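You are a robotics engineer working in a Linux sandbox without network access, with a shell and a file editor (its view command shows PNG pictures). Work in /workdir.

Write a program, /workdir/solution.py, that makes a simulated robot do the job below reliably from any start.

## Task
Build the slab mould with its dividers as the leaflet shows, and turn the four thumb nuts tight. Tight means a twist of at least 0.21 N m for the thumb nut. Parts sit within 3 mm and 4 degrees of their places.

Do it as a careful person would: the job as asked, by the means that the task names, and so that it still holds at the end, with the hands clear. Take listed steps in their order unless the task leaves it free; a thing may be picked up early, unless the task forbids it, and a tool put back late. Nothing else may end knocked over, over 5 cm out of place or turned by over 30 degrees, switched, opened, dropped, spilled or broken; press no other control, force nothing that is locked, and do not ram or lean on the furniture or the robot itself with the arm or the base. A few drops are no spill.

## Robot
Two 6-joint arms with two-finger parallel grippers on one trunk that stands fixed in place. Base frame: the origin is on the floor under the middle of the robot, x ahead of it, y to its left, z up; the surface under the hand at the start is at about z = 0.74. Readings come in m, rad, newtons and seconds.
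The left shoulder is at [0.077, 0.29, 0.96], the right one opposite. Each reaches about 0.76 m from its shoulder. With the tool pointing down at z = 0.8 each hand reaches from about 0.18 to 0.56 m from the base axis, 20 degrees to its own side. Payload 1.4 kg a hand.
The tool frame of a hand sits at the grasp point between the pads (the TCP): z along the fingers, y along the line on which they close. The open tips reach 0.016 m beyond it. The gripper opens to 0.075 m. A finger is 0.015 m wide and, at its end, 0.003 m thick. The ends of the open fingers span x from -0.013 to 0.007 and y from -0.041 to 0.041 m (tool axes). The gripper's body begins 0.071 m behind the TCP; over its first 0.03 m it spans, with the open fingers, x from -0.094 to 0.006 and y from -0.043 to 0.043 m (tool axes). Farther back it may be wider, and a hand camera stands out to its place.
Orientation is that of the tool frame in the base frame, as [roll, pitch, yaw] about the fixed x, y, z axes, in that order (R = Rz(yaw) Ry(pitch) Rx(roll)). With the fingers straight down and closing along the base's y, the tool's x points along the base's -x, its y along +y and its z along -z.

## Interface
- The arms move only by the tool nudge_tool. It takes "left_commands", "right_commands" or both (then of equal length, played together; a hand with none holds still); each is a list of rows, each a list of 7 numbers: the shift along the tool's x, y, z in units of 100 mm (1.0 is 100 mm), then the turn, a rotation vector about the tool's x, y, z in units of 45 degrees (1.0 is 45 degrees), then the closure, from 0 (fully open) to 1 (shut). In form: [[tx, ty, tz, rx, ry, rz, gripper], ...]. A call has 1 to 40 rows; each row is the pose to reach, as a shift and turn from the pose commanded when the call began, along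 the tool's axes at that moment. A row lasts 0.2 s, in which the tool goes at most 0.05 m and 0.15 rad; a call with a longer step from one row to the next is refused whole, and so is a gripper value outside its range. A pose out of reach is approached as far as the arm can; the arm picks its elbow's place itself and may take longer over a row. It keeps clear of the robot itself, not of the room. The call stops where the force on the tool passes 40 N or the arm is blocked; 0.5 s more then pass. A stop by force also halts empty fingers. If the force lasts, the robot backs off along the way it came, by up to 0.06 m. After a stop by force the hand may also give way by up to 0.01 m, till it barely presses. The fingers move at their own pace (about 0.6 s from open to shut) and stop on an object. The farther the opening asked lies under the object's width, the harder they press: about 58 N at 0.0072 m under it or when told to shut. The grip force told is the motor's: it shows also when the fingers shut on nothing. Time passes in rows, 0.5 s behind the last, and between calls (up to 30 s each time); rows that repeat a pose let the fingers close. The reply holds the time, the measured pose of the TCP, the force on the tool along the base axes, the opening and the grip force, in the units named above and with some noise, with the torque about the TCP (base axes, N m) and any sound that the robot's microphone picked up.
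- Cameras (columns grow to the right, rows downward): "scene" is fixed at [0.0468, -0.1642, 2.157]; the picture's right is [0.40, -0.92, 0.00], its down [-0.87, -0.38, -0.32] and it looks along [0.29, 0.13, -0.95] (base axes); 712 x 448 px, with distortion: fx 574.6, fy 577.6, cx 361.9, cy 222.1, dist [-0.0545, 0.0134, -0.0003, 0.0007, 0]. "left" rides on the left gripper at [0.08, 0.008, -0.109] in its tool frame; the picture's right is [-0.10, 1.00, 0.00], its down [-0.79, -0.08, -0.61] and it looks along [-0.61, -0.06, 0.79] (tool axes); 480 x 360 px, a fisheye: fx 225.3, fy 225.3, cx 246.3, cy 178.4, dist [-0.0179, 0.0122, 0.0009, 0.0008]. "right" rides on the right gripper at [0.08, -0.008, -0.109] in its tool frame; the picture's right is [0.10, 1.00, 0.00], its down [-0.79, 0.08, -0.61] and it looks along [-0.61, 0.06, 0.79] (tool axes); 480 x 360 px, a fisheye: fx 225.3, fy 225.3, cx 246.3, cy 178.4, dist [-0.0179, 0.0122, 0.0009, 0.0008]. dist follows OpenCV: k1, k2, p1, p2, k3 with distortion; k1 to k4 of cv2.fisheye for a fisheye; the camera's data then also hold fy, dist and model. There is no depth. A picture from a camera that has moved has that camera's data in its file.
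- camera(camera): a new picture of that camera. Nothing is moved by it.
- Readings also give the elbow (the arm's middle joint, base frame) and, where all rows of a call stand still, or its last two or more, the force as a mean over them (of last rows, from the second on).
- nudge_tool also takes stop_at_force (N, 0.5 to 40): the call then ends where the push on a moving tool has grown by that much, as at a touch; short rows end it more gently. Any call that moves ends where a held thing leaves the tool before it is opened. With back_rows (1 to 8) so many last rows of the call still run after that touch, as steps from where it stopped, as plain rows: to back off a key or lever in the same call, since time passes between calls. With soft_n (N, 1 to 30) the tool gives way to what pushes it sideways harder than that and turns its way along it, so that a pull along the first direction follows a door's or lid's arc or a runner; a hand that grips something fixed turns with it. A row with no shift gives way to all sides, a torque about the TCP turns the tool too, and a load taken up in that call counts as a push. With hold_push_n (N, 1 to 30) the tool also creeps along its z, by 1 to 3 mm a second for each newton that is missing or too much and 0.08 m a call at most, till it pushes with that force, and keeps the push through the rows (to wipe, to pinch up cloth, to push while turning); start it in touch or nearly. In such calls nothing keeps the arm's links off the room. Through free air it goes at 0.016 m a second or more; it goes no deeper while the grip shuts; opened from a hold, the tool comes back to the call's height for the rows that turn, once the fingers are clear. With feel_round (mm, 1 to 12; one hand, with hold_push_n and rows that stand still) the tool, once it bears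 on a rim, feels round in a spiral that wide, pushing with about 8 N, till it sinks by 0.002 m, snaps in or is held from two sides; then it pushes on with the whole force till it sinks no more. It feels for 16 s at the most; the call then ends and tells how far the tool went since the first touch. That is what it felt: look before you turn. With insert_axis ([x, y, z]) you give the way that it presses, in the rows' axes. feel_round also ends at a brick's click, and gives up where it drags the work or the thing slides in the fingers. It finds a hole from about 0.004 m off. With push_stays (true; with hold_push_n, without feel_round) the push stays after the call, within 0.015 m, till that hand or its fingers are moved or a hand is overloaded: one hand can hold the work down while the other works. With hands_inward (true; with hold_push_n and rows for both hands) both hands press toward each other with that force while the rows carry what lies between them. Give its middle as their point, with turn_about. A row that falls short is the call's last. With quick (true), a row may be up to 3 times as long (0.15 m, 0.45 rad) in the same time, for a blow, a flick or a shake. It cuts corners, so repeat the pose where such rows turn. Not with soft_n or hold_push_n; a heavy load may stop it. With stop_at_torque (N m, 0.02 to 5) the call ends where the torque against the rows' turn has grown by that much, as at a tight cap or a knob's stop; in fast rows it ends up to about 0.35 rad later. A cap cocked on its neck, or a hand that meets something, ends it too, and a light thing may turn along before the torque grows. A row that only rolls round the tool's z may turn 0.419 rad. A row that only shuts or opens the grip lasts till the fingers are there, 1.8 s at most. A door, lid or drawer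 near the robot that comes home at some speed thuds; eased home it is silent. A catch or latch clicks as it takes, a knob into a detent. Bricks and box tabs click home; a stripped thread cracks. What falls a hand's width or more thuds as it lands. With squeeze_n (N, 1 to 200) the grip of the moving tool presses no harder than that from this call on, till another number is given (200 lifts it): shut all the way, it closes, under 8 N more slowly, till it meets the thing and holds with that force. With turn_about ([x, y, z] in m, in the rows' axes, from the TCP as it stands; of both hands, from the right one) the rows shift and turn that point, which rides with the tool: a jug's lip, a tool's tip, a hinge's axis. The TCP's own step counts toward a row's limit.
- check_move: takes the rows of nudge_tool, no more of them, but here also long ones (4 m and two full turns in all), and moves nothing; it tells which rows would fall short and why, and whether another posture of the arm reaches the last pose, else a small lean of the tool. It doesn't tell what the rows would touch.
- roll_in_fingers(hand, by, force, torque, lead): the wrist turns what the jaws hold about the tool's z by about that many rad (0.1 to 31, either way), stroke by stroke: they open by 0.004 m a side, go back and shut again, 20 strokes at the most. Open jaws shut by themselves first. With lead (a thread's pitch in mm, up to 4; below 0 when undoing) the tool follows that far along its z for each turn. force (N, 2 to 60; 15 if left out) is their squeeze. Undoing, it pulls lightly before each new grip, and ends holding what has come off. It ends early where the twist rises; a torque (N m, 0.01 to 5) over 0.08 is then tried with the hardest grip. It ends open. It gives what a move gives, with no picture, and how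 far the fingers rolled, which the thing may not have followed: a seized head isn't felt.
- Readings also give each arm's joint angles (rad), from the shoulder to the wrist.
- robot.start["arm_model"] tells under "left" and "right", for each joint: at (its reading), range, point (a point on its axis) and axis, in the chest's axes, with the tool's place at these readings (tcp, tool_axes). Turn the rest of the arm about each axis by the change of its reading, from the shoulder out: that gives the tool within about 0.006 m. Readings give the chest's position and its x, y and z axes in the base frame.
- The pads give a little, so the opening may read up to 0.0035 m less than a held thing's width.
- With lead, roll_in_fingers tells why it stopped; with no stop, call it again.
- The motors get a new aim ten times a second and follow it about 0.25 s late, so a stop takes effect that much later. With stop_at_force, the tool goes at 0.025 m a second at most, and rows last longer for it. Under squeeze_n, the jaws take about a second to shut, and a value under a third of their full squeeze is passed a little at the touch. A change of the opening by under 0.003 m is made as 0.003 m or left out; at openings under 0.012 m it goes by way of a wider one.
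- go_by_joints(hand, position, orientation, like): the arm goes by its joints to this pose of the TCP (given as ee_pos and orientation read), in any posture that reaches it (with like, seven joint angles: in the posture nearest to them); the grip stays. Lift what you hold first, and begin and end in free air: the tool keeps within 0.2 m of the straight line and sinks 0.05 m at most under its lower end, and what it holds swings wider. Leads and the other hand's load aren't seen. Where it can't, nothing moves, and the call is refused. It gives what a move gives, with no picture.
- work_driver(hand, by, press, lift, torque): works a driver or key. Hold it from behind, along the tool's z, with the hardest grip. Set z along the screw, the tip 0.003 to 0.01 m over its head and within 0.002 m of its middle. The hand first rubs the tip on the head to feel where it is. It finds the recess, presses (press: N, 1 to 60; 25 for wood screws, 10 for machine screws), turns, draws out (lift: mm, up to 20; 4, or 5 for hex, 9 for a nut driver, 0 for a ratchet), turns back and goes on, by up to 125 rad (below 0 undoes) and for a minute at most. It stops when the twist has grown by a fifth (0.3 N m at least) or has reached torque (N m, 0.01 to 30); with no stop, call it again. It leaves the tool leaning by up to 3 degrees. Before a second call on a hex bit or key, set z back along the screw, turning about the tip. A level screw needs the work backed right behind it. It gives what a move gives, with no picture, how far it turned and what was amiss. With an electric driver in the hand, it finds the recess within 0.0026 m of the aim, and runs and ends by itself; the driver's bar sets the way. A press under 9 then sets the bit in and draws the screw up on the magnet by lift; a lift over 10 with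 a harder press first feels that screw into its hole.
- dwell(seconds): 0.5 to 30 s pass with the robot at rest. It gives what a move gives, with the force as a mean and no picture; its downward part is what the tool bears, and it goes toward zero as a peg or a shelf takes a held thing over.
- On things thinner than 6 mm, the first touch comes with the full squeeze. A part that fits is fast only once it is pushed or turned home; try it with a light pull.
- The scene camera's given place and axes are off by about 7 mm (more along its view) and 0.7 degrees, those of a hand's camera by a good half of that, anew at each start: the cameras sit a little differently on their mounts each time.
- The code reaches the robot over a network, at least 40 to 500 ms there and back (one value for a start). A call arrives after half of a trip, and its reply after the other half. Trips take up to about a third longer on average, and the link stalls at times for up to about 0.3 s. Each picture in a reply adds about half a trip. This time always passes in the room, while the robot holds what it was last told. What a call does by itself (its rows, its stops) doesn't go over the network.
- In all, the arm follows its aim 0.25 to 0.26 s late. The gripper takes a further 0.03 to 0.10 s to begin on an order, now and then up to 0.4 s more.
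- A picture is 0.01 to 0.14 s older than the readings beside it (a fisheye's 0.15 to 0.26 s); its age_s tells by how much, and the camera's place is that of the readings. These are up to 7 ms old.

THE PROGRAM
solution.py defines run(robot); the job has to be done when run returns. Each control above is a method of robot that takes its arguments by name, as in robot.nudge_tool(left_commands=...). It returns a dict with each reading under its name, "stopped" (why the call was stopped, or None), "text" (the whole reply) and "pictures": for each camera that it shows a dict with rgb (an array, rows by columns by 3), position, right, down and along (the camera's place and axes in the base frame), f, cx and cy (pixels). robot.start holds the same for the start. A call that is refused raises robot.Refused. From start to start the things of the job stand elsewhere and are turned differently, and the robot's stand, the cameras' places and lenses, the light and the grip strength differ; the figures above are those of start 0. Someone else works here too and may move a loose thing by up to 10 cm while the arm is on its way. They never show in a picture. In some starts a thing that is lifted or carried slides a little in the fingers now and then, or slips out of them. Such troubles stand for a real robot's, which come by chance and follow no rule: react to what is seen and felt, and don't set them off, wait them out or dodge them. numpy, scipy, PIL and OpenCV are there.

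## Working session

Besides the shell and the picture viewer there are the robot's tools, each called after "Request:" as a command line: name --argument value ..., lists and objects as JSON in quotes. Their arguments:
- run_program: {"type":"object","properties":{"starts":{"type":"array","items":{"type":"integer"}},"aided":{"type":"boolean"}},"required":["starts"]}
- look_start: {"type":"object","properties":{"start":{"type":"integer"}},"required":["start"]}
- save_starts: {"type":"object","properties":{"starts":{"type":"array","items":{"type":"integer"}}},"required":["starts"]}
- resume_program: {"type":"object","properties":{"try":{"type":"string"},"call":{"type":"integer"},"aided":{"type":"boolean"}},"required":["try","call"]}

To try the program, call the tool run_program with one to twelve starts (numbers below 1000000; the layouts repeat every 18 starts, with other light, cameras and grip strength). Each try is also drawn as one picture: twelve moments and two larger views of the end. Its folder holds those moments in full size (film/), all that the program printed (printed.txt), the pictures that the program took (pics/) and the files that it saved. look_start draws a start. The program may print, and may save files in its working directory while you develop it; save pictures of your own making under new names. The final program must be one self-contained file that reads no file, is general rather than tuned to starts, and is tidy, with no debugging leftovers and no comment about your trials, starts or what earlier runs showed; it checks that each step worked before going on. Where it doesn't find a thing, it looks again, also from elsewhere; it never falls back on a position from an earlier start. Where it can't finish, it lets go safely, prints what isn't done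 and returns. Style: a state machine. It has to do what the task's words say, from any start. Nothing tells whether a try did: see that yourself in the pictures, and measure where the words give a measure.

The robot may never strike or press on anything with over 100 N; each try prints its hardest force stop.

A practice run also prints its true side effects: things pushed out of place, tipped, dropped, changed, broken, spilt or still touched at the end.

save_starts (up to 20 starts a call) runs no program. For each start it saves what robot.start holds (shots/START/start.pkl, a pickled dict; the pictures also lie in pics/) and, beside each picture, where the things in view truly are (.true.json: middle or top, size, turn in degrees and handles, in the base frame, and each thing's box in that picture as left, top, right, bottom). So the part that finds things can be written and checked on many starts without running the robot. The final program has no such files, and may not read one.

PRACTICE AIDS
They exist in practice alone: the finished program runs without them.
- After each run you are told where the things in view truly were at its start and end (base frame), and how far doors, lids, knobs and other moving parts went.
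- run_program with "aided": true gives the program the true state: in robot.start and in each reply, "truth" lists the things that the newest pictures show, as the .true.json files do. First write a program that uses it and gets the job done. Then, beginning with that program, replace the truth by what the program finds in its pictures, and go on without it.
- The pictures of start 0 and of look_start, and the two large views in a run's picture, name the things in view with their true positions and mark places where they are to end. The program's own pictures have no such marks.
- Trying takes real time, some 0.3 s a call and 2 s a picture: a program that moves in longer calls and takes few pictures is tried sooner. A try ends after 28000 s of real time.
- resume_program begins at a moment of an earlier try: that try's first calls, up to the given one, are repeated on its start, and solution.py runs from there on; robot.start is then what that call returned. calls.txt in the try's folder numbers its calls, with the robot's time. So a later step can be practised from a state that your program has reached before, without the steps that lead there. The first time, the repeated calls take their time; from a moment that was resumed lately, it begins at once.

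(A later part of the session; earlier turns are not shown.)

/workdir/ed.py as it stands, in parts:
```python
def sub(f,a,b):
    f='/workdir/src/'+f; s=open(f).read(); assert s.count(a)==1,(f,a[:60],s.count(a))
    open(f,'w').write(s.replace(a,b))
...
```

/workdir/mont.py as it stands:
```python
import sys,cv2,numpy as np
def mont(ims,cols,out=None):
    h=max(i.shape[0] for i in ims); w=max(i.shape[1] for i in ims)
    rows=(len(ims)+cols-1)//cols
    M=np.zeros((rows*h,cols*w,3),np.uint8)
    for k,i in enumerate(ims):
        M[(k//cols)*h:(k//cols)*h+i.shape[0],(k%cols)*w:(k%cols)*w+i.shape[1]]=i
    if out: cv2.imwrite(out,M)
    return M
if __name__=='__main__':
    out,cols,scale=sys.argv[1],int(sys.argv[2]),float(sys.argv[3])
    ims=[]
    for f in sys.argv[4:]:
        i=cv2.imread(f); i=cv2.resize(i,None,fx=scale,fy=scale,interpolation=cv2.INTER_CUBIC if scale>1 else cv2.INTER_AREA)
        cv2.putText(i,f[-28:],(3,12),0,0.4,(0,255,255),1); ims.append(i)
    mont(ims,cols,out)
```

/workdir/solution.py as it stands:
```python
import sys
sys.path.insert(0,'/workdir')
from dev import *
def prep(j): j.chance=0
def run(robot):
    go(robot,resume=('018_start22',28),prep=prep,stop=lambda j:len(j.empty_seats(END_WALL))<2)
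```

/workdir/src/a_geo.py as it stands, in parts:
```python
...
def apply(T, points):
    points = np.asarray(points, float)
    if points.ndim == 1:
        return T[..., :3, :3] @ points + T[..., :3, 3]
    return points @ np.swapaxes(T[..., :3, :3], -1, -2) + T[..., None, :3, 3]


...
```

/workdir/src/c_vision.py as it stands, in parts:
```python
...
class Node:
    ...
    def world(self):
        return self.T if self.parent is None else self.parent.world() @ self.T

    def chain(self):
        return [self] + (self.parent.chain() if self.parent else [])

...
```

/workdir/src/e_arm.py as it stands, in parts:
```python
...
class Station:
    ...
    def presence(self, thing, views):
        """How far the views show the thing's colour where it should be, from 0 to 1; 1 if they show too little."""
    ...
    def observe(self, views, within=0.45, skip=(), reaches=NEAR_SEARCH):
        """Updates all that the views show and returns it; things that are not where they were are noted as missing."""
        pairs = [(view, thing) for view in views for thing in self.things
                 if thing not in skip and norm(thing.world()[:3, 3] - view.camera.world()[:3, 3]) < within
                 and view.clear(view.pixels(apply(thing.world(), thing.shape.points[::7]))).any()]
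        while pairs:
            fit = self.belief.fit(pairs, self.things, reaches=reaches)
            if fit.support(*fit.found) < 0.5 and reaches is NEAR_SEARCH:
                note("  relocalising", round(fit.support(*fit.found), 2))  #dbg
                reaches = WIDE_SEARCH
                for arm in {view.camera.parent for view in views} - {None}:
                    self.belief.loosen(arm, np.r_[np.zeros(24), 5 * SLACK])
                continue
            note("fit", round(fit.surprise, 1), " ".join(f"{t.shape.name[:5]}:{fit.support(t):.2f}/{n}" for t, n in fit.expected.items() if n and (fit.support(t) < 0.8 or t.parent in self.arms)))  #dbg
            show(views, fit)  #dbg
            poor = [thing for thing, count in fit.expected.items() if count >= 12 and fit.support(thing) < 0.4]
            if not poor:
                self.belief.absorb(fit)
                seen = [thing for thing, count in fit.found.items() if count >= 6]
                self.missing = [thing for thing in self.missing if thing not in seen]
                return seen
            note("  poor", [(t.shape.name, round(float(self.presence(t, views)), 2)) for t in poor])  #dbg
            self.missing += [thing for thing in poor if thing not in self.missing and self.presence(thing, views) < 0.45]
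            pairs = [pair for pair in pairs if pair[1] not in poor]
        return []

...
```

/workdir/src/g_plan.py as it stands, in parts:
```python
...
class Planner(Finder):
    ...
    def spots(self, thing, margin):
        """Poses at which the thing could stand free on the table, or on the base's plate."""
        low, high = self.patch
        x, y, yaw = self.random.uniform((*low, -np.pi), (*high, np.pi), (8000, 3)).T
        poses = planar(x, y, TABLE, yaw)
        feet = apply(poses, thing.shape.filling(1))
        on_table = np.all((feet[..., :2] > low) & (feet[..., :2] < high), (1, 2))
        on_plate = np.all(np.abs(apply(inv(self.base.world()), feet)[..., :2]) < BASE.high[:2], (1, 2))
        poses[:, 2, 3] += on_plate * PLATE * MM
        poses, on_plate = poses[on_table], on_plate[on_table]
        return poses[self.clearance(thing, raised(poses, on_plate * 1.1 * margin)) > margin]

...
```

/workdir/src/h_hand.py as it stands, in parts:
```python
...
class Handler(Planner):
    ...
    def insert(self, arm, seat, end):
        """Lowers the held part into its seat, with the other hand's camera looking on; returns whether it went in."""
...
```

```bash
cd /workdir; cat src/i_job.py; cat dev.py; cat build.py
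```

```text
# ---------------------------------------------------------------- the job as a state machine

MOST_TROUBLES = 12
MOST_PICKS = 10


class Job(Handler):
    """Each state is a method that does one step, checks it and names the next state."""

    def __init__(self, robot):
        super().__init__(robot)
        self.state, self.troubles, self.picks = "survey", 0, 0
        self.grasp = self.spot = self.seat = self.goal = self.part = None
        self.to_arrange, self.twists = [], {}

    def work(self):
        while self.state:
            checkpoint(self)  #dbg
            try:
                self.state = getattr(self, self.state)()
            except (Trouble, self.robot.Refused, ValueError, np.linalg.LinAlgError) as trouble:
                note("TROUBLE", self.state, trouble, "" if isinstance(trouble, Trouble) else __import__("traceback").format_exc())  #dbg
                print(f"{self.state}: {trouble}")
                self.troubles += 1
                self.restlessness = 0.5 * (self.troubles - 1)
                if self.state in ("give_up", "withdraw"):
                    self.state = "report"
                else:
                    self.state = "recover" if self.troubles <= MOST_TROUBLES else "give_up"

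    def advanced(self):
        self.troubles = self.picks = self.restlessness = 0

    def due(self):
        """The kind of part that the leaflet asks for next."""
        return None if self.to_arrange else next((shape for shape in SEATS if self.empty_seats(shape)), None)

    def strays(self):
        """Parts that have fallen over or lie on top of something."""
        return [thing for thing in self.things if thing.shape in SEATS and thing.parent is None and not self.stands(thing)]

    def slack_nuts(self):
        return [nut for nut in self.things if nut.shape is NUT and nut.parent is self.base and nut not in self.twists]

    # ------------------------------------------------------------ the states

    def survey(self):
        self.take_stock(self.survey_views())
        self.to_arrange = [thing for thing in self.things if thing is self.base or thing.shape in RACK_LOADS]
        self.advanced()
        return "choose"

    def choose(self):
        if self.missing:
            return "find"
        if self.holder():
            return "carry"
        if self.strays():
            return "plan"
        if self.to_arrange:
            return "arrange"
        if self.slack_nuts():
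            return "screw"
        return "plan" if self.due() else "withdraw"

    def find(self):
        """Looks for a thing that is not where it was."""
        thing = self.missing[0]
        gone = thing if thing.parent in self.arms + [None] else self.what_has_gone(thing)
        if thing.parent in self.arms:
            self.search_in_hand(thing.parent)
        elif gone:
            self.search(gone)
            self.adopt(gone)
        self.missing = [node for node in self.missing if (gone or thing) not in node.chain()]
        return "choose"

    def what_has_gone(self, part):
        """Looks again at a part on the base or in a rack; returns it or its carrier if that has gone, else None."""
        arm = min((arm for arm in self.arms if not arm.held), key=lambda arm: norm(arm.root[:3, 3] - part.world()[:3, 3]))
        self.face(arm, np.vstack([apply(node.world(), node.shape.filling(1)) for node in part.chain()]), nearest=0.2)
        self.doubt(part, 1)
        views = [self.photograph(arm)]
        seen = self.observe(views)
        if not set(seen) & set(self.family(part.parent)):
            return part.parent
        if part in seen or part.shape is STUD or self.presence(part, views) > 0.6:
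            return None
        part.attach(None)
        self.twists.pop(part, None)
        return part

    def adopt(self, part):
        """Notes a part that has been found in one of its seats as seated."""
        for seat in self.empty_seats(part.shape) if part.shape in SEATS else ():
            for pose in self.base.world() @ seat @ turns(part.shape):
                if np.all(np.abs(self.misfit(part, pose)) < [0.004, 0.004, 0.008 if part.shape is NUT else SEATED]):
                    part.attach(self.base)
                    self.belief.loosen(part, IN_SEAT, keep=0)

    def arrange(self):
        """Draws the base and then the racks within reach, putting nuts aside that lie in the way."""
        thing = self.to_arrange[0]
        if self.goal is None:
            self.goal = self.base_goal() if thing is self.base else self.rack_goal(thing)
        if self.goal is not None:
            note("goal", thing.shape.name, thing.T[:2, 3].round(3), round(yaw_of(thing.T) / DEG), self.goal[:2, 3].round(3), round(yaw_of(self.goal) / DEG))  #dbg
            nuts, way = self.nuts_in_way(thing, self.goal)
            if nuts:
                self.grasp = self.grasp_for_parking(nuts[0], way)
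                if self.grasp is None:
                    raise Trouble("there is no place to put a thumb nut aside")
                self.spot = self.grasp.place
                return "pick"
            grasps = self.choose_handles(thing, self.goal)
            if grasps:
                self.drag(thing, grasps, self.goal)
                self.advanced()
        self.goal = None
        self.to_arrange.pop(0)
        return "choose"

    def plan(self):
        """Chooses the next part: a fallen one first, and no other while one lies on the base."""
        strays = self.strays()
        groups = [[part] for part in strays]
        if all(gaps(apply(part.T, part.shape.core), [self.base]).min() > 0.01 for part in strays):
            parts = [part for part in self.loose(self.due()) if part not in strays]
            groups += [[part] for part in parts] if self.due() in (END_WALL, BAR) else [parts]
        for parts in filter(None, groups):
            state = self.plan_for(parts)
            if state:
                return state
        part = groups[0][0]
        self.missing.append(part)
        self.to_arrange += part.chain()[1:]
        raise Trouble(f"no hand can take the {part.shape.name}")

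    def plan_for(self, parts):
        """Chooses how to get one of the parts: straight to its seat, or else by a detour; None if there is no way."""
        part, shape = parts[0], parts[0].shape
        direct = min(self.pair_off(parts), key=cost_of) if shape is self.due() else None
        detour = self.goal = None
        if cost_of(direct) > (7 if shape in (END_WALL, BAR) else 12):
            if shape is BAR and self.stands(part):
                self.goal = self.choose_hook(part)
            if not self.goal and shape in STEADY and tilt_of(part.world()) < 20 * DEG:
                detour = self.grasp_for_regrasp(part) if shape is self.due() else self.grasp_for_parking(part, [self.base])
        self.grasp = detour or direct or self.grasp_for_hand_over(part)
        self.part, self.spot = part, detour.place if detour else None
        if not self.goal and not self.grasp:
            self.goal = self.choose_hook(part)
        return "fetch" if self.goal else self.grasp and "pick"

    def fetch(self):
        self.hook(self.part, *self.goal)
        self.goal = None
        return self.count_pick("choose")

    def count_pick(self, following):
        self.picks += 1
        return following if self.picks <= MOST_PICKS else "give_up"

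    def pick(self):
        g = self.grasp  #dbg
        note("grasp", g.thing.shape.name, g.thing.world()[:3, 3].round(3), g.arm.hand, "cost", round(g.cost, 1), "along", round(g.hold[0, 3] / MM), "tilt", round(180 - tilt_of(g.hold) / DEG), "lean", round(norm(twist(inv(g.hold) @ g.reach)[3:]) / DEG), "to", g.place[:3, 3].round(3), self.spot is None)  #dbg
        self.pick_up(self.grasp)
        return self.count_pick("carry")

    def carry(self):
        """Decides where the held part goes: to the spot planned for it, to a seat, or to the other hand."""
        arm = self.holder()
        part, shape = arm.held, arm.held.shape
        if self.spot is not None and self.choose_place(arm, self.spot[None], 0.03) is not None:
            return "put_down"
        is_due = shape is self.due()
        places = self.seat_poses(shape) if is_due else self.spots(part, 0.03)
        place = self.choose_place(arm, places, HOVER[shape], self.grasp and self.grasp.place)
        if place is not None and is_due:
            self.seat, self.spot = inv(self.base.world()) @ place, None
            return "fit"
        if place is None and shape in STEADY:
            place = self.choose_place(arm, self.spots(part, 0.03), 0.03)
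        self.spot = place
        if place is not None:
            return "put_down"
        self.grasp = self.choose_hand_over(arm, places[:40])
        return "pass_on" if self.grasp else "shed"

    def put_down(self):
        self.set_down(self.holder(), self.spot)
        self.spot = None
        return "choose"

    def pass_on(self):
        g = self.grasp  #dbg
        note("hand-over", g.arm.hand, "cost", round(g.cost, 1), (twist(g.place) / sigma(1, 1)).round(), "along", round(g.hold[0, 3] / MM), "tilt", round(180 - tilt_of(g.hold) / DEG))  #dbg
        self.hand_over(self.grasp)
        return self.count_pick("carry")

    def fit(self):
        arm = self.holder()
        self.part = arm.held
        if not any(self.insert(arm, self.seat, end) for end in (1, -1, 1)):
            if self.part.shape in STEADY:
                self.spot = self.choose_place(arm, self.spots(self.part, 0.03), 0.03)
            raise Trouble(f"the {self.part.shape.name} does not go in")
        return "check"

    def check(self):
        """Looks whether the part sits in its seat."""
        part, is_nut = self.part, self.part.shape is NUT
        part.T = raised(self.seat, (THREAD_START - NUT_SEAT) * MM * is_nut)
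        self.belief.loosen(part, IN_SEAT, keep=0)
        seen = self.look(*self.arms)
        note("checked", part.shape.name, part in seen, (twist(inv(self.seat) @ part.T) / sigma(1, 1)).round(1))  #dbg
        if not is_nut and (part not in seen or self.misfit(part, self.base.world() @ self.seat)[:, 2].max() > SEATED):
            part.attach(None)
            self.missing.insert(0, part)
            raise Trouble(f"the {part.shape.name} is not seen in its seat")
        self.advanced()
        return "choose"

    def screw(self):
        nut = self.slack_nuts()[0]
        self.twists[nut] = self.screw_down(nut)
        nut.T = upright(nut.T, NUT_SEAT * MM)
        self.belief.loosen(nut, IN_SEAT)
        self.advanced()
        return "choose"

    def recover(self):
        """Gets the hands into free air."""
        for arm in self.arms:
            if arm.has_lost():
                part, arm.held, self.spot = arm.held, None, None
                part.parent, part.T = None, upright(part.world(), TABLE)
                self.missing.insert(0, part)
        self.relax(self.arms)
        for arm in sorted(self.arms, key=lambda arm: -arm.T[2, 3]):
            with contextlib.suppress(Trouble):
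                self.back_off(arm)
        self.goal = None
        return "choose" if self.patch else "survey"

    def shed(self):
        self.lay_down(self.holder())
        return "choose"

    def give_up(self):
        self.recover()
        if self.holder():
            self.shed()
        return "withdraw"

    def withdraw(self):
        for arm in self.arms:
            self.travel(arm, self.home(arm))
        return "report"

    def report(self):
        if not self.patch:
            print("Not done: the kit was not found, and nothing is built.")
            return None
        undone = [f"{len(self.empty_seats(shape))} x {shape.name} not fitted" for shape in SEATS if self.empty_seats(shape)]
        if len(self.twists) < len(STUDS):
            undone.append(f"{len(STUDS) - len(self.twists)} x thumb nut not tight")
        print("Not done: " + ", ".join(undone) if undone else "The mould is built and its four thumb nuts are tight.")
        return None


def run(robot):
    Job(robot).work()
import glob,pickle,json,sys,os,time
import numpy as np, cv2
np.set_printoptions(linewidth=200,suppress=True)
LOG=[sys.stdout]; SHOW=[False]; CALLS=[0]
def note(*a): print(f'[{CALLS[0]}]',*a,file=LOG[0],flush=True)
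def show(views,fit):
    if not SHOW[0]: return
    for n,T in zip(fit.free,fit.after): n.T=T
    os.makedirs('fits',exist_ok=True); k=len(glob.glob(f'fits/{CALLS[0]:04d}*'))
    cv2.imwrite(f'fits/{CALLS[0]:04d}_{k}.jpg',mont([draw(v,fit,scale=1.5) for v in views],len(views)),[1,88])
    for n,T in zip(fit.free,fit.before): n.T=T
for _f in sorted(glob.glob('/workdir/src/*.py')):
    exec(compile(open(_f).read(),_f,'exec'),globals())
from mont import mont
def draw(view,fit=None,bodies=None,scale=2,gamma=0.7):
    im=(np.clip(view.picture.rgb/1.3,0,1)**gamma*255)[...,::-1].astype('u1').copy()
    im[view.hidden>0.5]=(im[view.hidden>0.5]*np.array([1.25,0.95,0.85])).clip(0,255).astype('u1')
    im=cv2.resize(im,None,fx=scale,fy=scale,interpolation=cv2.INTER_CUBIC)
    def dot(p,c): cv2.circle(im,tuple(np.round(((p+0.5)*scale-0.5)*8).astype(int).tolist()),5,c,-1,cv2.LINE_AA,3)
    if fit is not None:
        for m in fit.marks:
            if m.view is not view or not len(m.points): continue
            for p,ok,b in zip(view.pixels(apply(m.body.world(),m.points)),m.agree(),m.border):
                dot(p,((0,255,0) if b else (255,255,0)) if ok else ((0,0,255) if b else (255,0,255)))
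    elif bodies:
        for b in bodies:
            for p in visible_edges(view,b,bodies)[1]: dot(p,(0,0,255))
    return im
class Tap:
    """counts and records calls"""
    def __init__(s,robot,record=True): s.r=robot; s.start=robot.start; s.Refused=robot.Refused; s.record=record; s.t0=time.time(); s.f=open('replies.pkl','wb'); pickle.dump(('start',{},dict(robot.start)),s.f)
    def __getattr__(s,name):
        def call(**kw):
            r=getattr(s.r,name)(**kw); CALLS[0]+=1; pickle.dump((name,kw,dict(r)),s.f); s.f.flush()
            if name!='camera' and (r.get('stopped') or 'out of reach' in r['text'] or 'sound' in r['text'] or 'heard' in r['text']): note(name,r['text'][:260].replace('\n',' | '),'...',r['text'][-200:].replace('\n',' | '))
            return r
        return call
def records(run):
    f=open(f'/workdir/runs/{run}/replies.pkl','rb'); out=[]
    while True:
        try: out.append(pickle.load(f))
        except EOFError: return out
class Replay:
    class Refused(Exception): pass
    def __init__(s,run,first=0): s.rec=records(run); s.start=s.rec[0][2]; s.i=first; CALLS[0]=first
    def __getattr__(s,name):
        def call(**kw):
            s.i+=1; CALLS[0]+=1
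            if s.i>=len(s.rec) or s.rec[s.i][0]!=name: raise EOFError(f'replay diverged at {s.i}: {name}')
            return s.rec[s.i][2]
        return call

def save_state(job,tag=''):
    r,job.robot=job.robot,None; rep=job.reply; job.reply={k:v for k,v in dict(rep).items() if k!='pictures'}
    os.makedirs('state',exist_ok=True)
    with open(f'state/{CALLS[0]:04d}.pkl','wb') as f: _P(f).dump(job)
    job.robot=r; job.reply=rep; note('==',tag,'t',rep.get('t'))
_SH={k:v for k,v in list(globals().items()) if isinstance(v,Shape)}
class _P(pickle.Pickler):
    def persistent_id(s,o):
        if isinstance(o,Shape):
            for k,v in _SH.items():
                if v is o: return k
class _U(pickle.Unpickler):
    def persistent_load(s,k): return _SH[k]
def load_state(run,call,robot=None):
    job=_U(open(f'/workdir/runs/{run}/state/{call:04d}.pkl','rb')).load(); CALLS[0]=call
    job.robot=robot
    return job

SAVE=[False]; STOP=[None]
def checkpoint(job):
    if SAVE[0]: save_state(job,job.state)
    if STOP[0] and STOP[0](job): raise KeyboardInterrupt
def go(robot,resume=None,stop=None,prep=None,cls=None):
    """dev entry: resume=(run,call)"""
    LOG[0]=open('log.txt','w'); SHOW[0]=True; SAVE[0]=True; STOP[0]=stop
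    if resume: job=load_state(*resume); job.robot=Tap(robot)
    else: job=(cls or Job)(Tap(robot))
    if prep: prep(job)
    try: job.work()
    except KeyboardInterrupt: pass
    return job
def blocker(job,arm,q,openings,ignore=(),laden=False,shy=False):
    """(room, limb, body) of the tightest pair"""
    q=np.atleast_2d(q); frames=arm.frames(q); out=[]
    near=np.vstack([finger_points(s,min(openings),max(openings),4) for s in (-1,1)])
    groups=[('fingers',apply(frames[:,6],near),np.interp(-near[:,2],(0,0.07),(0.0004,0.004)))]+[(sh.name,apply(frames[:,l],c),0.006) for (l,sh),c in zip(LIMBS,LIMB_POINTS)]
    if laden and arm.held: groups.append(('load',apply(frames[:,6],apply(arm.held.T,arm.held.shape.filling(0.012))),0))
    o=job.other(arm)
    for name,p,m in groups:
        for b in job.things+job.obstacles+(o.standing(o.q) if shy else []):
            if b is not arm.held and b not in ignore: out.append((round(float((gaps(p,[b])-m).min())*1e3,1),name,b.shape.name))
    return min(out)

class Dropper(Job):
    """dev: lets parts fall now and then, to practise the recovery"""
    chance=0.25; plan_drop=None; last=None; drops=0
    def pick_up(s,g):
        s.plan_drop=None
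        if not hasattr(s,'dice'): s.dice=np.random.default_rng(int(abs(s.base.T[0,3])*1e7)+s.__dict__.get('salt',0))
        if g.thing is not s.last and s.dice.random()<s.chance: s.plan_drop=(s.dice.choice(['rise','carry','carry']),s.dice.uniform(0.3,1))
        s.last=g.thing
        return super().pick_up(g)
    def send(s,aims,**o):
        arm=s.holder()
        if s.plan_drop and arm in aims and len(aims[arm])>3 and not o and (s.plan_drop[0]=='rise' or s.state!='pick'):
            k=max(2,int(len(aims[arm])*s.plan_drop[1])); s.plan_drop=None
            super().send({arm:aims[arm][:k]}); part=arm.held; arm.held=None
            note('DROPPING',part.shape.name,part.world()[:3,3].round(3)); s.drops+=1
            s.grip([arm],arm.span+0.012); s.send({arm:np.array([arm.aim]*3)}); s.grip([arm],0); arm.held=part
            return super().send({arm:np.array([arm.aim]*1)})
        return super().send(aims,**o)
# builds the self-contained solution.py from src/
import glob,re,sys
parts=[]
for f in sorted(glob.glob('/workdir/src/*.py')):
    parts.append('\n'.join(l for l in open(f).read().split('\n') if not l.rstrip().endswith('#dbg')).strip('\n'))
s='\n\n\n'.join(parts)+'\n'
compile(s,'solution.py','exec')
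assert 'note(' not in s and 'show(' not in s and 'checkpoint' not in s
open(sys.argv[1] if len(sys.argv)>1 else '/workdir/solution.py','w').write(s)
print(len(s.split('\n')),'lines')
```

```bash
cd /workdir; cat ed.py; cat > /tmp/e1.py <<'EOF'
import sys; sys.path.insert(0,'/workdir')
from ed import *
sub('e_arm.py','''            self.missing += [thing for thing in poor if thing not in self.missing and self.presence(thing, views) < 0.45]
''','''            self.missing += [thing for thing in poor if thing not in self.missing and thing.shape not in RACK_LOADS
                             and self.presence(thing, views) < 0.45]
''')
sub('e_arm.py','''                self.missing = [thing for thing in self.missing if thing not in seen]
''','''                self.missing = [thing for thing in self.missing if not any(thing in node.chain() for node in seen)]
''')
sub('g_plan.py','''        """Poses at which the thing could stand free on the table, or on the base's plate."""''','''        """Poses at which the thing could stand free on the table or, if it is an end wall, on the base's plate."""''')
sub('g_plan.py','''        on_plate = np.all(np.abs(apply(inv(self.base.world()), feet)[..., :2]) < BASE.high[:2], (1, 2))
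''','''        on_plate = np.all(np.abs(apply(inv(self.base.world()), feet)[..., :2]) < BASE.high[:2], (1, 2)) & (thing.shape is END_WALL)
''')
EOF
python3 /tmp/e1.py; cat t15.py; bash dry.sh
```

```text
def sub(f,a,b):
    f='/workdir/src/'+f; s=open(f).read(); assert s.count(a)==1,(f,a[:60],s.count(a))
    open(f,'w').write(s.replace(a,b))
def block(f,start,end,new):
    """replace from the line containing start up to (not incl.) the line containing end"""
    f='/workdir/src/'+f; s=open(f).read(); assert s.count(start)==1,(f,start,s.count(start))
    i=s.rfind('\n',0,s.index(start))+1
    j=len(s) if end is None else s.rfind('\n',0,s.index(end,i+len(start)))+1
    open(f,'w').write(s[:i]+new+s[j:])
# offline dry run of the planner on true layouts
from fake import *
LOG[0]=open('/dev/null','w')
def dry(n):
    st=fake(n,Job); st.first_places={t:t.world() for t in st.things}
    c=np.vstack([apply(t.world(),t.shape.filling(1)) for t in st.things])[:,:2]; st.patch=c.min(0),c.max(0)
    x,y=max((t.T[0,3],t.T[1,3]) for t in st.things if t.shape is BAR)
    st.obstacles=FURNITURE+[Node(frame((x+0.028,y,TABLE),(0,12*DEG,0)),shape=Shape('leaflet',boxes=[(0,99,-225,225,0,330)]))]
    ox,oy=np.round(st.base.T[:2,3]/0.05)*0.05-[0.45,0]
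    for cx,cy,a,b,h in ((326,-465,72,44,28),(454,-467,100,72,28),(558,-469,45,20,70)):
        st.obstacles.append(Node(planar(cx*MM+ox,cy*MM+oy,TABLE,0),shape=Shape('clutter',boxes=[(-a/2-5,a/2+5,-b/2-5,b/2+5,0,h)])))
    rng=np.random.default_rng(n+int(os.environ.get('SEED',0)))
    for a in st.arms:
        a.errors[1]=rng.normal(0,1.7*DEG,6); a.errors[0]=rng.normal(0,sigma(2,0.3)); a.q=st.home(a); a.aim=forward(a.root,a.q)[6]; a.T=a.frames(a.q)[6]
    st.to_arrange=[st.base]+[t for t in st.things if t.shape in RACK_LOADS]
    out=[]; ims=[paint(canvas(),sorted(st.things,key=lambda t:t.world()[2,3]))]; slow=0
    def drag(thing,grasps,goal):
        out.append(f'drag {thing.shape.name} {((goal-thing.T)[:2,3]/MM).round()} {wrap(yaw_of(goal)-yaw_of(thing.T))/DEG:.0f} c{max(g.cost for g in grasps):.0f}'); thing.T=goal
    st.drag=drag; state='choose'
    try:
      for k in range(140):
        t0=time.time()
        if state in('choose','arrange','plan'):
            if state=='plan' and not st.loose(st.due()): out.append('(no more '+st.due().name+')'); break
            state=getattr(st,state)()
            if not st.to_arrange and len(ims)==1: ims.append(paint(canvas(),sorted(st.things,key=lambda t:t.world()[2,3])))
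        elif state=='pick':
            g=st.grasp; lean=norm(twist(inv(g.hold)@g.reach)[3:])/DEG
            direct=st.spot is None and abs(g.place[2,3]-g.thing.world()[2,3]-0.06)>1e-4
            if not direct or g.cost>3.5: out.append(f"{'stage ' if st.spot is not None else '' if direct else 'HANDOVER '}{g.thing.shape.name[:5]} {g.cost:.1f}"+(f' lean{lean:.0f}' if lean>1 else ''))
            if st.spot is None and not direct: g=g._replace(place=st.seat_poses(g.thing.shape)[0])
            g.thing.parent,g.thing.T=(None,g.place) if st.spot is not None else (st.base,inv(st.base.world())@g.place); state='choose'; st.spot=None
        elif state=='fetch':
            b=st.loose(BAR)[0]; a,sw,o=st.goal; out.append(f'hook {a.hand[0]} {wrap(yaw_of(o)-yaw_of(b.T))/DEG:.0f} p{180-tilt_of(sw[0])/DEG:.0f}'); b.T=o; out[-1]+=f' @{o[:2,3].round(3)}'; ims.append(paint(canvas(),sorted(st.things,key=lambda t:t.world()[2,3]))); st.goal=None; state='choose'
        elif state=='screw':
            nut=st.slack_nuts()[0]; a,s=st.choose_strokes(nut); st.twists[nut]=1
            out.append(f'{len(s)*5}/{180-tilt_of(s[0])/DEG:.0f}'); state='choose'
        else: break
        slow=max(slow,time.time()-t0)
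    except Trouble as e: out.append(f'TROUBLE {e}')
    print(n,f'[{slow:.0f}s]',state,' | '.join(out),flush=True); cv2.imwrite(f'v/dry{n}.png',mont(ims,3))
for n in map(int,sys.argv[1:]): dry(n)
==> v/d0.txt <==
0 [3s] plan drag base [-45.  -0.] 0 c0 | stage end w 1.3 | hook r -14 p20 @[ 0.564 -0.004] | hook r -20 p30 @[0.59  0.007] | 245/0 | 245/0 | 235/8 | (no more thumb nut)
1 [2s] plan stage thumb 0.8 | stage thumb 0.7 | drag base [-125.   20.] 0 c1 | stage thumb 0.4 | drag rack [-8.  0.] 16 c0 | stage end w 7.3 | hook r -26 p35 @[ 0.632 -0.087] | hook r -38 p45 @[ 0.66  -0.077] | clamp 3.9 | 245/0 | 240/0 | 240/0 | (no more thumb nut)
2 [2s] plan stage thumb 0.5 | drag base [-80.  -0.] 0 c0 | end w 3.5 | long  5.4 | hook l 14 p25 @[0.595 0.073] | hook l -26 p50 @[ 0.626 -0.001] | clamp 4.0 | 245/0 | 235/8 | 235/8 | (no more thumb nut)
3 [2s] plan stage thumb 0.4 | stage thumb 0.8 | drag base [-115.   20.] 1 c1 | end w 4.2 lean16 | stage end w 6.8 lean32 | hook r -14 p20 @[ 0.604 -0.12 ] | hook r -26 p35 @[ 0.63  -0.089] | 245/0 | 240/0 | 230/8 | (no more thumb nut)
4 [2s] plan stage thumb 0.7 | stage thumb 0.4 | stage thumb 0.9 | drag base [-85.  30.] 1 c0 | stage end w 6.2 | hook r 14 p25 @[ 0.646 -0.35 ] | hook r -38 p50 @[ 0.66  -0.027] | clamp 4.2 | 240/0 | 230/8 | 240/0 | (no more thumb nut)
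5 [2s] plan stage thumb 0.6 | stage thumb 0.5 | drag base [-105.  -30.] -6 c1 | drag rack [-24. -10.] -16 c1 | stage end w 7.8 lean40 | side  3.8 | long  3.9 | hook l 26 p35 @[0.64  0.052] | clamp 4.0 | hook l 32 p45 @[0.67  0.083] | clamp 4.7 | 245/0 | 240/0 | 125/16 | (no more thumb nut)
6 [2s] plan stage thumb 0.4 | stage thumb 0.4 | drag base [-55.  -0.] -1 c0 | end w 3.6 | hook r -8 p15 @[ 0.569 -0.069] | hook r -20 p25 @[ 0.59  -0.043] | 245/0 | 240/0 | 240/0 | (no more thumb nut)
7 [2s] plan stage thumb 0.7 | stage thumb 0.6 | drag base [-80. -30.] 1 c0 | end w 5.4 lean16 | hook l 14 p25 @[0.604 0.066] | hook l 26 p35 @[0.63  0.039] | clamp 3.8 | 245/0 | 240/0 | 230/8 | (no more thumb nut)
8 [2s] plan stage thumb 0.9 | stage thumb 0.4 | drag base [-110.   30.] -3 c1 | drag rack [0. 0.] 16 c0 | stage end w 1.8 | stage end w 9.4 lean8 | hook r -26 p35 @[ 0.638 -0.105] | hook r -32 p50 @[ 0.67  -0.083] | clamp 4.7 | 240/0 | 235/8 | 240/0 | (no more thumb nut)

==> v/d1.txt <==
9 [2s] plan stage thumb 0.6 | stage thumb 0.7 | stage thumb 0.8 | drag base [-110.   10.] 6 c0 | drag rack [-8.  0.] -4 c0 | end w 6.0 lean8 | hook l -20 p50 @[ 0.592 -0.043] | hook r -26 p40 @[ 0.63  -0.039] | clamp 4.0 | 245/0 | 240/0 | 240/0 | (no more thumb nut)
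10 [2s] plan stage thumb 0.5 | stage thumb 0.8 | drag base [-80.  10.] 0 c0 | stage end w 3.3 | hook l -20 p50 @[ 0.6   -0.046] | hook r -26 p35 @[ 0.63  -0.039] | clamp 3.8 | 240/0 | 245/0 | 235/8 | (no more thumb nut)
11 [4s] plan drag base [-30. -30.] 1 c0 | end w 3.9 lean8 | hook l 14 p20 @[0.578 0.108] | 245/0 | 245/0 | 240/0 | (no more thumb nut)
12 [2s] plan stage thumb 0.6 | stage thumb 0.5 | stage thumb 0.9 | drag base [-110.   40.] 0 c1 | stage end w 6.5 lean24 | hook r -20 p25 @[ 0.601 -0.098] | hook r -26 p35 @[ 0.63  -0.089] | 245/0 | 240/0 | 240/0 | (no more thumb nut)
13 [2s] plan drag base [-40.  -0.] -1 c0 | clamp 4.8 | hook r -20 p30 @[0.59  0.007] | 245/0 | 240/0 | 230/8 | (no more thumb nut)
14 [2s] plan stage thumb 0.8 | stage thumb 1.1 | drag base [-80.  10.] 0 c0 | drag rack [0. 0.] 8 c0 | end w 6.5 lean16 | hook l -20 p50 @[ 0.594 -0.046] | hook r -26 p35 @[ 0.63  -0.039] | clamp 3.9 | 240/0 | 240/0 | 240/0 | (no more thumb nut)
15 [2s] plan stage thumb 1.1 | drag base [-85.  20.] 0 c1 | stage thumb 0.5 | stage thumb 0.4 | drag rack [-24.   0.] 12 c0 | end w 5.8 lean24 | stage end w 7.3 lean32 | hook r -26 p35 @[ 0.621 -0.108] | hook r -32 p45 @[ 0.67  -0.083] | clamp 4.6 | 235/8 | 245/0 | 240/0 | (no more thumb nut)
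16 [2s] plan stage thumb 0.5 | stage thumb 0.7 | drag base [-110.  -40.] 0 c1 | drag rack [-8.  0.] 8 c0 | stage end w 5.4 lean24 | hook r -20 p25 @[ 0.601 -0.109] | hook r -32 p35 @[ 0.62  -0.083] | 245/0 | 240/0 | 240/0 | (no more thumb nut)
17 [2s] plan stage thumb 0.6 | stage thumb 1.3 | drag base [-115.   -0.] -1 c1 | drag rack [0. 0.] 12 c0 | stage end w 7.1 lean32 | long  3.6 | hook r -26 p35 @[ 0.632 -0.039] | clamp 3.6 | hook r -38 p40 @[ 0.649 -0.088] | 245/0 | 230/8 | 240/0 | (no more thumb nut)
```

```bash
cd /workdir; python3 build.py; python3 -c "
import ast,sys
s=open('solution.py').read(); print(len(s), max(len(l) for l in s.split('\n')))"
```

```text
2390 lines
118961 141
```

Request:
run_program --starts '[109,111,112,116]'

```text
start 109: the program ran to its end; ended at 2140 s after 1007 calls; force stops 0; side effects: none; picture: runs/022_start109/film.png
truly, at the start (base frame, m): slab mould base middle [0.542, -0.108, 0.784], turned -89.0 degrees; grooved end wall middle [0.647, 0.099, 0.762], turned 151.0 degrees; side wall middle [0.469, -0.396, 0.768], turned -94.0 degrees; long divider middle [0.559, -0.402, 0.768], turned -94.0 degrees; clamp bar middle [0.679, -0.103, 0.746], turned -96.0 degrees; grooved end wall middle [0.776, 0.193, 0.762], turned -170.0 degrees; side wall middle [0.514, -0.399, 0.768], turned -94.0 degrees; long divider middle [0.604, -0.405, 0.768], turned -94.0 degrees; clamp bar middle [0.728, -0.1, 0.746], turned -90.0 degrees; short divider middle [0.458, 0.2, 0.768], turned 7.0 degrees; short divider middle [0.462, 0.161, 0.768], turned 7.0 degrees; short divider middle [0.467, 0.121, 0.768], turned 7.0 degrees; short divider middle [0.472, 0.081, 0.768], turned 7.0 degrees; thumb nut middle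 [0.354, 0.22, 0.748], turned 68.0 degrees; thumb nut middle [0.411, -0.114, 0.748], turned -80.0 degrees; thumb nut middle [0.4, -0.046, 0.748], turned -148.0 degrees
truly, at the end (base frame, m): slab mould base middle [0.421, -0.089, 0.784], turned -91.0 degrees; grooved end wall middle [0.423, 0.02, 0.778], turned -1.0 degrees; side wall middle [0.346, -0.087, 0.778], turned 89.0 degrees; long divider middle [0.397, -0.09, 0.778], turned 89.0 degrees; clamp bar middle [0.495, -0.091, 0.807], turned -91.0 degrees; grooved end wall middle [0.418, -0.199, 0.778], turned 179.0 degrees; side wall middle [0.495, -0.091, 0.778], turned 89.0 degrees; long divider middle [0.445, -0.091, 0.778], turned 89.0 degrees; clamp bar middle [0.347, -0.087, 0.807], turned -91.0 degrees; short divider middle [0.422, -0.031, 0.778], turned -1.0 degrees; short divider middle [0.421, -0.071, 0.778], turned -1.0 degrees; short divider middle [0.421, -0.111, 0.778], turned -1.0 degrees; short divider middle [0.42, -0.15, 0.778], turned -1.0 degrees; thumb nut middle [0.349, 0.024, 0.821], turned -83.0 degrees; thumb nut middle [0.492, -0.203, 0.821], turned -74.0 degrees; thumb nut middle [0.344, -0.2, 0.821], turned 81.0 degrees
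pick: the hand has met something
put_down: the thumb nut has slipped out of the right hand
pick: the hand has met something
screw: a pose is out of reach
screw: the hand has met something
screw: the hand has met something
The mould is built and its four thumb nuts are tight.

start 111: the program ran to its end; ended at 1537 s after 898 calls; force stops 0; side effects: none; picture: runs/022_start111/film.png
truly, at the start (base frame, m): slab mould base middle [0.5, -0.104, 0.784], turned -91.0 degrees; grooved end wall middle [0.597, 0.134, 0.762], turned -99.0 degrees; side wall middle [0.44, -0.417, 0.768], turned -65.0 degrees; long divider middle [0.521, -0.378, 0.768], turned -65.0 degrees; clamp bar middle [0.63, -0.125, 0.746], turned -94.0 degrees; grooved end wall middle [0.658, 0.155, 0.762], turned 83.0 degrees; side wall middle [0.48, -0.398, 0.768], turned -65.0 degrees; long divider middle [0.562, -0.359, 0.768], turned -65.0 degrees; clamp bar middle [0.678, -0.1, 0.746], turned -90.0 degrees; short divider middle [0.376, 0.2, 0.768], turned 3.0 degrees; short divider middle [0.378, 0.16, 0.768], turned 3.0 degrees; short divider middle [0.38, 0.12, 0.768], turned 3.0 degrees; short divider middle [0.382, 0.08, 0.768], turned 3.0 degrees; thumb nut middle [0.538, 0.197, 0.748], turned -79.0 degrees; thumb nut middle [0.324, -0.212, 0.748], turned 115.0 degrees; thumb nut middle [0.324, -0.071, 0.748], turned 100.0 degrees
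truly, at the end (base frame, m): slab mould base middle [0.392, -0.084, 0.784], turned -91.0 degrees; grooved end wall middle [0.395, 0.026, 0.778], turned -1.0 degrees; side wall middle [0.319, -0.082, 0.778], turned 89.0 degrees; long divider middle [0.369, -0.083, 0.778], turned 89.0 degrees; clamp bar middle [0.466, -0.085, 0.807], turned -91.0 degrees; grooved end wall middle [0.39, -0.194, 0.778], turned 179.0 degrees; side wall middle [0.467, -0.085, 0.778], turned 89.0 degrees; long divider middle [0.417, -0.083, 0.778], turned 89.0 degrees; clamp bar middle [0.319, -0.083, 0.807], turned -91.0 degrees; short divider middle [0.394, -0.023, 0.778], turned -1.0 degrees; short divider middle [0.393, -0.063, 0.778], turned -1.0 degrees; short divider middle [0.393, -0.103, 0.778], turned -1.0 degrees; short divider middle [0.392, -0.143, 0.778], turned -1.0 degrees; thumb nut middle [0.469, 0.026, 0.821], turned -172.0 degrees; thumb nut middle [0.316, -0.194, 0.821], turned 84.0 degrees; thumb nut middle [0.464, -0.198, 0.821], turned 12.0 degrees
pick: the hand has met something
pick: the hand has met something
The mould is built and its four thumb nuts are tight.

start 112: the program ran to its end; ended at 941 s after 583 calls; force stops 0; side effects: none; picture: runs/022_start112/film.png
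truly, at the start (base frame, m): slab mould base middle [0.508, -0.059, 0.784], turned -91.0 degrees; grooved end wall middle [0.585, 0.187, 0.762], turned -94.0 degrees; side wall middle [0.408, -0.376, 0.768], turned -69.0 degrees; long divider middle [0.492, -0.345, 0.768], turned -69.0 degrees; clamp bar middle [0.669, -0.335, 0.746], turned -64.0 degrees; grooved end wall middle [0.776, 0.237, 0.762], turned 177.0 degrees; side wall middle [0.45, -0.361, 0.768], turned -69.0 degrees; long divider middle [0.534, -0.329, 0.768], turned -69.0 degrees; clamp bar middle [0.728, -0.05, 0.746], turned -90.0 degrees; short divider middle [0.471, 0.27, 0.768], turned -1.0 degrees; short divider middle [0.47, 0.23, 0.768], turned -1.0 degrees; short divider middle [0.469, 0.19, 0.768], turned -1.0 degrees; short divider middle [0.468, 0.15, 0.768], turned -1.0 degrees; thumb nut middle [0.369, -0.091, 0.748], turned -23.0 degrees; thumb nut middle [0.36, 0.03, 0.748], turned 46.0 degrees; thumb nut middle [0.368, -0.199, 0.748], turned 166.0 degrees
truly, at the end (base frame, m): slab mould base middle [0.431, -0.03, 0.784], turned -90.0 degrees; grooved end wall middle [0.432, 0.08, 0.778], turned 0.0 degrees; side wall middle [0.358, -0.031, 0.778], turned 90.0 degrees; long divider middle [0.408, -0.03, 0.778], turned 90.0 degrees; clamp bar middle [0.505, -0.029, 0.807], turned 90.0 degrees; grooved end wall middle [0.432, -0.14, 0.778], turned -180.0 degrees; side wall middle [0.506, -0.029, 0.778], turned 90.0 degrees; long divider middle [0.456, -0.03, 0.778], turned 90.0 degrees; clamp bar middle [0.695, -0.05, 0.746], turned -76.0 degrees; short divider middle [0.432, 0.03, 0.779], turned 0.0 degrees; short divider middle [0.432, -0.01, 0.779], turned 0.0 degrees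; short divider middle [0.432, -0.05, 0.779], turned 0.0 degrees; short divider middle [0.432, -0.09, 0.779], turned 0.0 degrees; thumb nut middle [0.371, -0.447, 0.748], turned -1.0 degrees; thumb nut middle [0.363, 0.201, 0.748], turned -32.0 degrees; thumb nut middle [0.372, -0.219, 0.748], turned 132.0 degrees
plan: no hand can take the clamp bar
plan: no hand can take the clamp bar
plan: no hand can take the clamp bar
plan: no hand can take the clamp bar
plan: no hand can take the clamp bar
plan: no hand can take the clamp bar
plan: no hand can take the clamp bar
plan: no hand can take the clamp bar
plan: no hand can take the clamp bar
plan: no hand can take the clamp bar
plan: no hand can take the clamp bar
plan: no hand can take the clamp bar
plan: no hand can take the clamp bar
Not done: 1 x clamp bar not fitted, 4 x thumb nut not fitted, 4 x thumb nut not tight

start 116: the program ran to its end; ended at 1595 s after 902 calls; force stops 22, the hardest at 40 N; side effects: none; picture: runs/022_start116/film.png
truly, at the start (base frame, m): slab mould base middle [0.551, -0.114, 0.784], turned -87.0 degrees; grooved end wall middle [0.582, 0.127, 0.762], turned -64.0 degrees; side wall middle [0.452, -0.392, 0.768], turned -95.0 degrees; long divider middle [0.542, -0.4, 0.768], turned -95.0 degrees; clamp bar middle [0.686, -0.119, 0.746], turned -93.0 degrees; grooved end wall middle [0.792, 0.201, 0.762], turned 17.0 degrees; side wall middle [0.497, -0.396, 0.768], turned -95.0 degrees; long divider middle [0.587, -0.404, 0.768], turned -95.0 degrees; clamp bar middle [0.728, -0.1, 0.746], turned -90.0 degrees; short divider middle [0.432, 0.206, 0.768], turned 2.0 degrees; short divider middle [0.433, 0.166, 0.768], turned 2.0 degrees; short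 divider middle [0.434, 0.126, 0.768], turned 2.0 degrees; short divider middle [0.435, 0.086, 0.768], turned 2.0 degrees; thumb nut middle [0.413, -0.247, 0.748], turned -173.0 degrees; thumb nut middle [0.392, -0.074, 0.748], turned -67.0 degrees; thumb nut middle [0.382, -0.33, 0.748], turned -67.0 degrees
truly, at the end (base frame, m): slab mould base middle [0.456, -0.087, 0.784], turned -92.0 degrees; grooved end wall middle [0.461, 0.023, 0.778], turned -2.0 degrees; side wall middle [0.382, -0.083, 0.778], turned 88.0 degrees; long divider middle [0.433, -0.085, 0.778], turned -92.0 degrees; clamp bar middle [0.53, -0.089, 0.807], turned -92.0 degrees; grooved end wall middle [0.452, -0.197, 0.778], turned 178.0 degrees; side wall middle [0.531, -0.089, 0.778], turned 88.0 degrees; long divider middle [0.481, -0.087, 0.778], turned 88.0 degrees; clamp bar middle [0.382, -0.084, 0.807], turned -92.0 degrees; short divider middle [0.459, -0.026, 0.778], turned -2.0 degrees; short divider middle [0.457, -0.066, 0.778], turned -2.0 degrees; short divider middle [0.456, -0.106, 0.778], turned -2.0 degrees; short divider middle [0.455, -0.146, 0.778], turned -2.0 degrees; thumb nut middle [0.378, -0.196, 0.821], turned 117.0 degrees; thumb nut middle [0.525, -0.202, 0.821], turned -160.0 degrees; thumb nut middle [0.386, 0.028, 0.821], turned -36.0 degrees
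pass_on: the long divider is not where it was
screw: the hand has met something
screw: the hand has met something
screw: a move was cut short: stopped in row 4 (left hand): the force on the tool passed its limit at 40 N (the readings are from after the stop); the commanded pose is now the measured one
screw: a move was cut short: stopped in row 5 (left hand): the force on the tool passed its limit at 40 N (the readings are from after the stop); the commanded pose is now the measured one
screw: a move was cut short: stopped in row 6 (left hand): the force on the tool passed its limit at 40 N (the readings are from after the stop); the commanded pose is now the measured one
screw: a move was cut short: stopped in row 5 (left hand): the force on the tool passed its limit at 40 N (the readings are from after the stop); the commanded pose is now the measured one
screw: the hand has met something
screw: a move was cut short: stopped in row 5 (left hand): the force on the tool passed its limit at 40 N (the readings are from after the stop); the commanded pose is now the measured one
screw: the hand has met something
screw: a move was cut short: stopped in row 2 (left hand): the force on the tool passed its limit at 40 N (the readings are from after the stop); the commanded pose is now the measured one
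screw: a move was cut short: stopped in row 5 (left hand): the force on the tool passed its limit at 40 N (the readings are from after the stop); the commanded pose is now the measured one
screw: a move was cut short: stopped in row 5 (left hand): the force on the tool passed its limit at 40 N (the readings are from after the stop); the commanded pose is now the measured one
screw: a move was cut short: stopped in row 5 (left hand): the force on the tool passed its limit at 40 N (the readings are from after the stop); the commanded pose is now the measured one
Not done: 1 x thumb nut not tight
```

```bash
cd /workdir; ls runs/022_start116; ls runs/022_start116/pics | wc -l; ls runs/022_start116/pics | head; head -c 1500 runs/022_start116/calls.txt; tail -5 runs/022_start116/calls.txt | cut -c1-600; cat runs/022_start116/pics/$(ls runs/022_start116/pics | grep json | sed -n 10p)
```

```text
calls.txt
film
film.png
pics
printed.txt
solution.py
450
000_left.json
000_left.png
000_right.json
000_right.png
000_scene.json
000_scene.png
002_left.json
002_left.png
005_left.json
005_left.png
1 3.4 s nudge_tool
2 3.5 s camera
3 6.3 s nudge_tool
4 6.4 s camera
5 9.3 s nudge_tool
6 9.4 s camera
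7 11.9 s nudge_tool
8 12.0 s camera
9 14.7 s nudge_tool
10 14.8 s camera
11 17.8 s nudge_tool
12 17.9 s camera
13 18.1 s camera
14 41.4 s nudge_tool
15 41.5 s camera
16 43.0 s nudge_tool
17 43.1 s camera
18 45.2 s nudge_tool
19 46.2 s nudge_tool
20 48.2 s nudge_tool
21 48.4 s camera
22 52.4 s nudge_tool
23 52.5 s camera
24 54.3 s nudge_tool
25 55.6 s nudge_tool
26 56.4 s nudge_tool
27 57.4 s nudge_tool
28 59.3 s nudge_tool
29 59.4 s camera
30 63.8 s nudge_tool
31 63.9 s camera
32 65.7 s nudge_tool
33 65.8 s camera
34 68.0 s nudge_tool
35 69.5 s nudge_tool
36 71.5 s nudge_tool
37 71.6 s camera
38 75.2 s nudge_tool
39 75.3 s camera
40 77.0 s nudge_tool
41 78.6 s nudge_tool
42 79.4 s nudge_tool
43 80.4 s nudge_tool
44 82.0 s nudge_tool
45 82.1 s camera
46 85.5 s nudge_tool
47 85.7 s camera
48 87.4 s nudge_tool
49 87.5 s camera
50 89.6 s nudge_tool
51 90.6 s nudge_tool
52 92.6 s nudge_tool
53 92.7 s camera
54 95.8 s nudge_tool
55 95.9 s camera
56 97.5 s nudge_tool
57 99.1 s nudge_tool
58 99.9 s nudge_tool
59 101.0 s nudge_tool
60 102.6 s nudge_tool
61 102.7 s camera
62 106.8 s nudge_tool
63 106.9 s camera
64 108.7 s nudge_tool
65 108.8 s camera
66 110.8 s nudge_tool
67 113.7 s nudge_tool
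68 113.8 s camera
69 115.5 s nudge_tool
70 115.7 s camera
71 117.9 s nudge_tool
72 118.9 s nudge_tool
73 122.7 s nudge_tool
74 123.9 s nudge_tool
75 125.1 s nudge_tool
76 126.2 s nudge_tool
77 12898 1585.2 s nudge_tool
899 1586.5 s nudge_tool
900 1587.9 s nudge_tool
901 1589.8 s nudge_tool
902 1594.8 s nudge_tool
{"position": [0.2951, -0.0598, 1.8522], "right": [0.2851, -0.9585, 0.0], "down": [-0.9322, -0.2772, -0.2325], "along": [0.2229, 0.0663, -0.9726], "f": 527.5, "cx": 361.9, "cy": 222.1, "fy": 530.2, "dist": [-0.0545, 0.0134, -0.0003, 0.0007, 0], "model": "radial", "age_s": 0.041}
```

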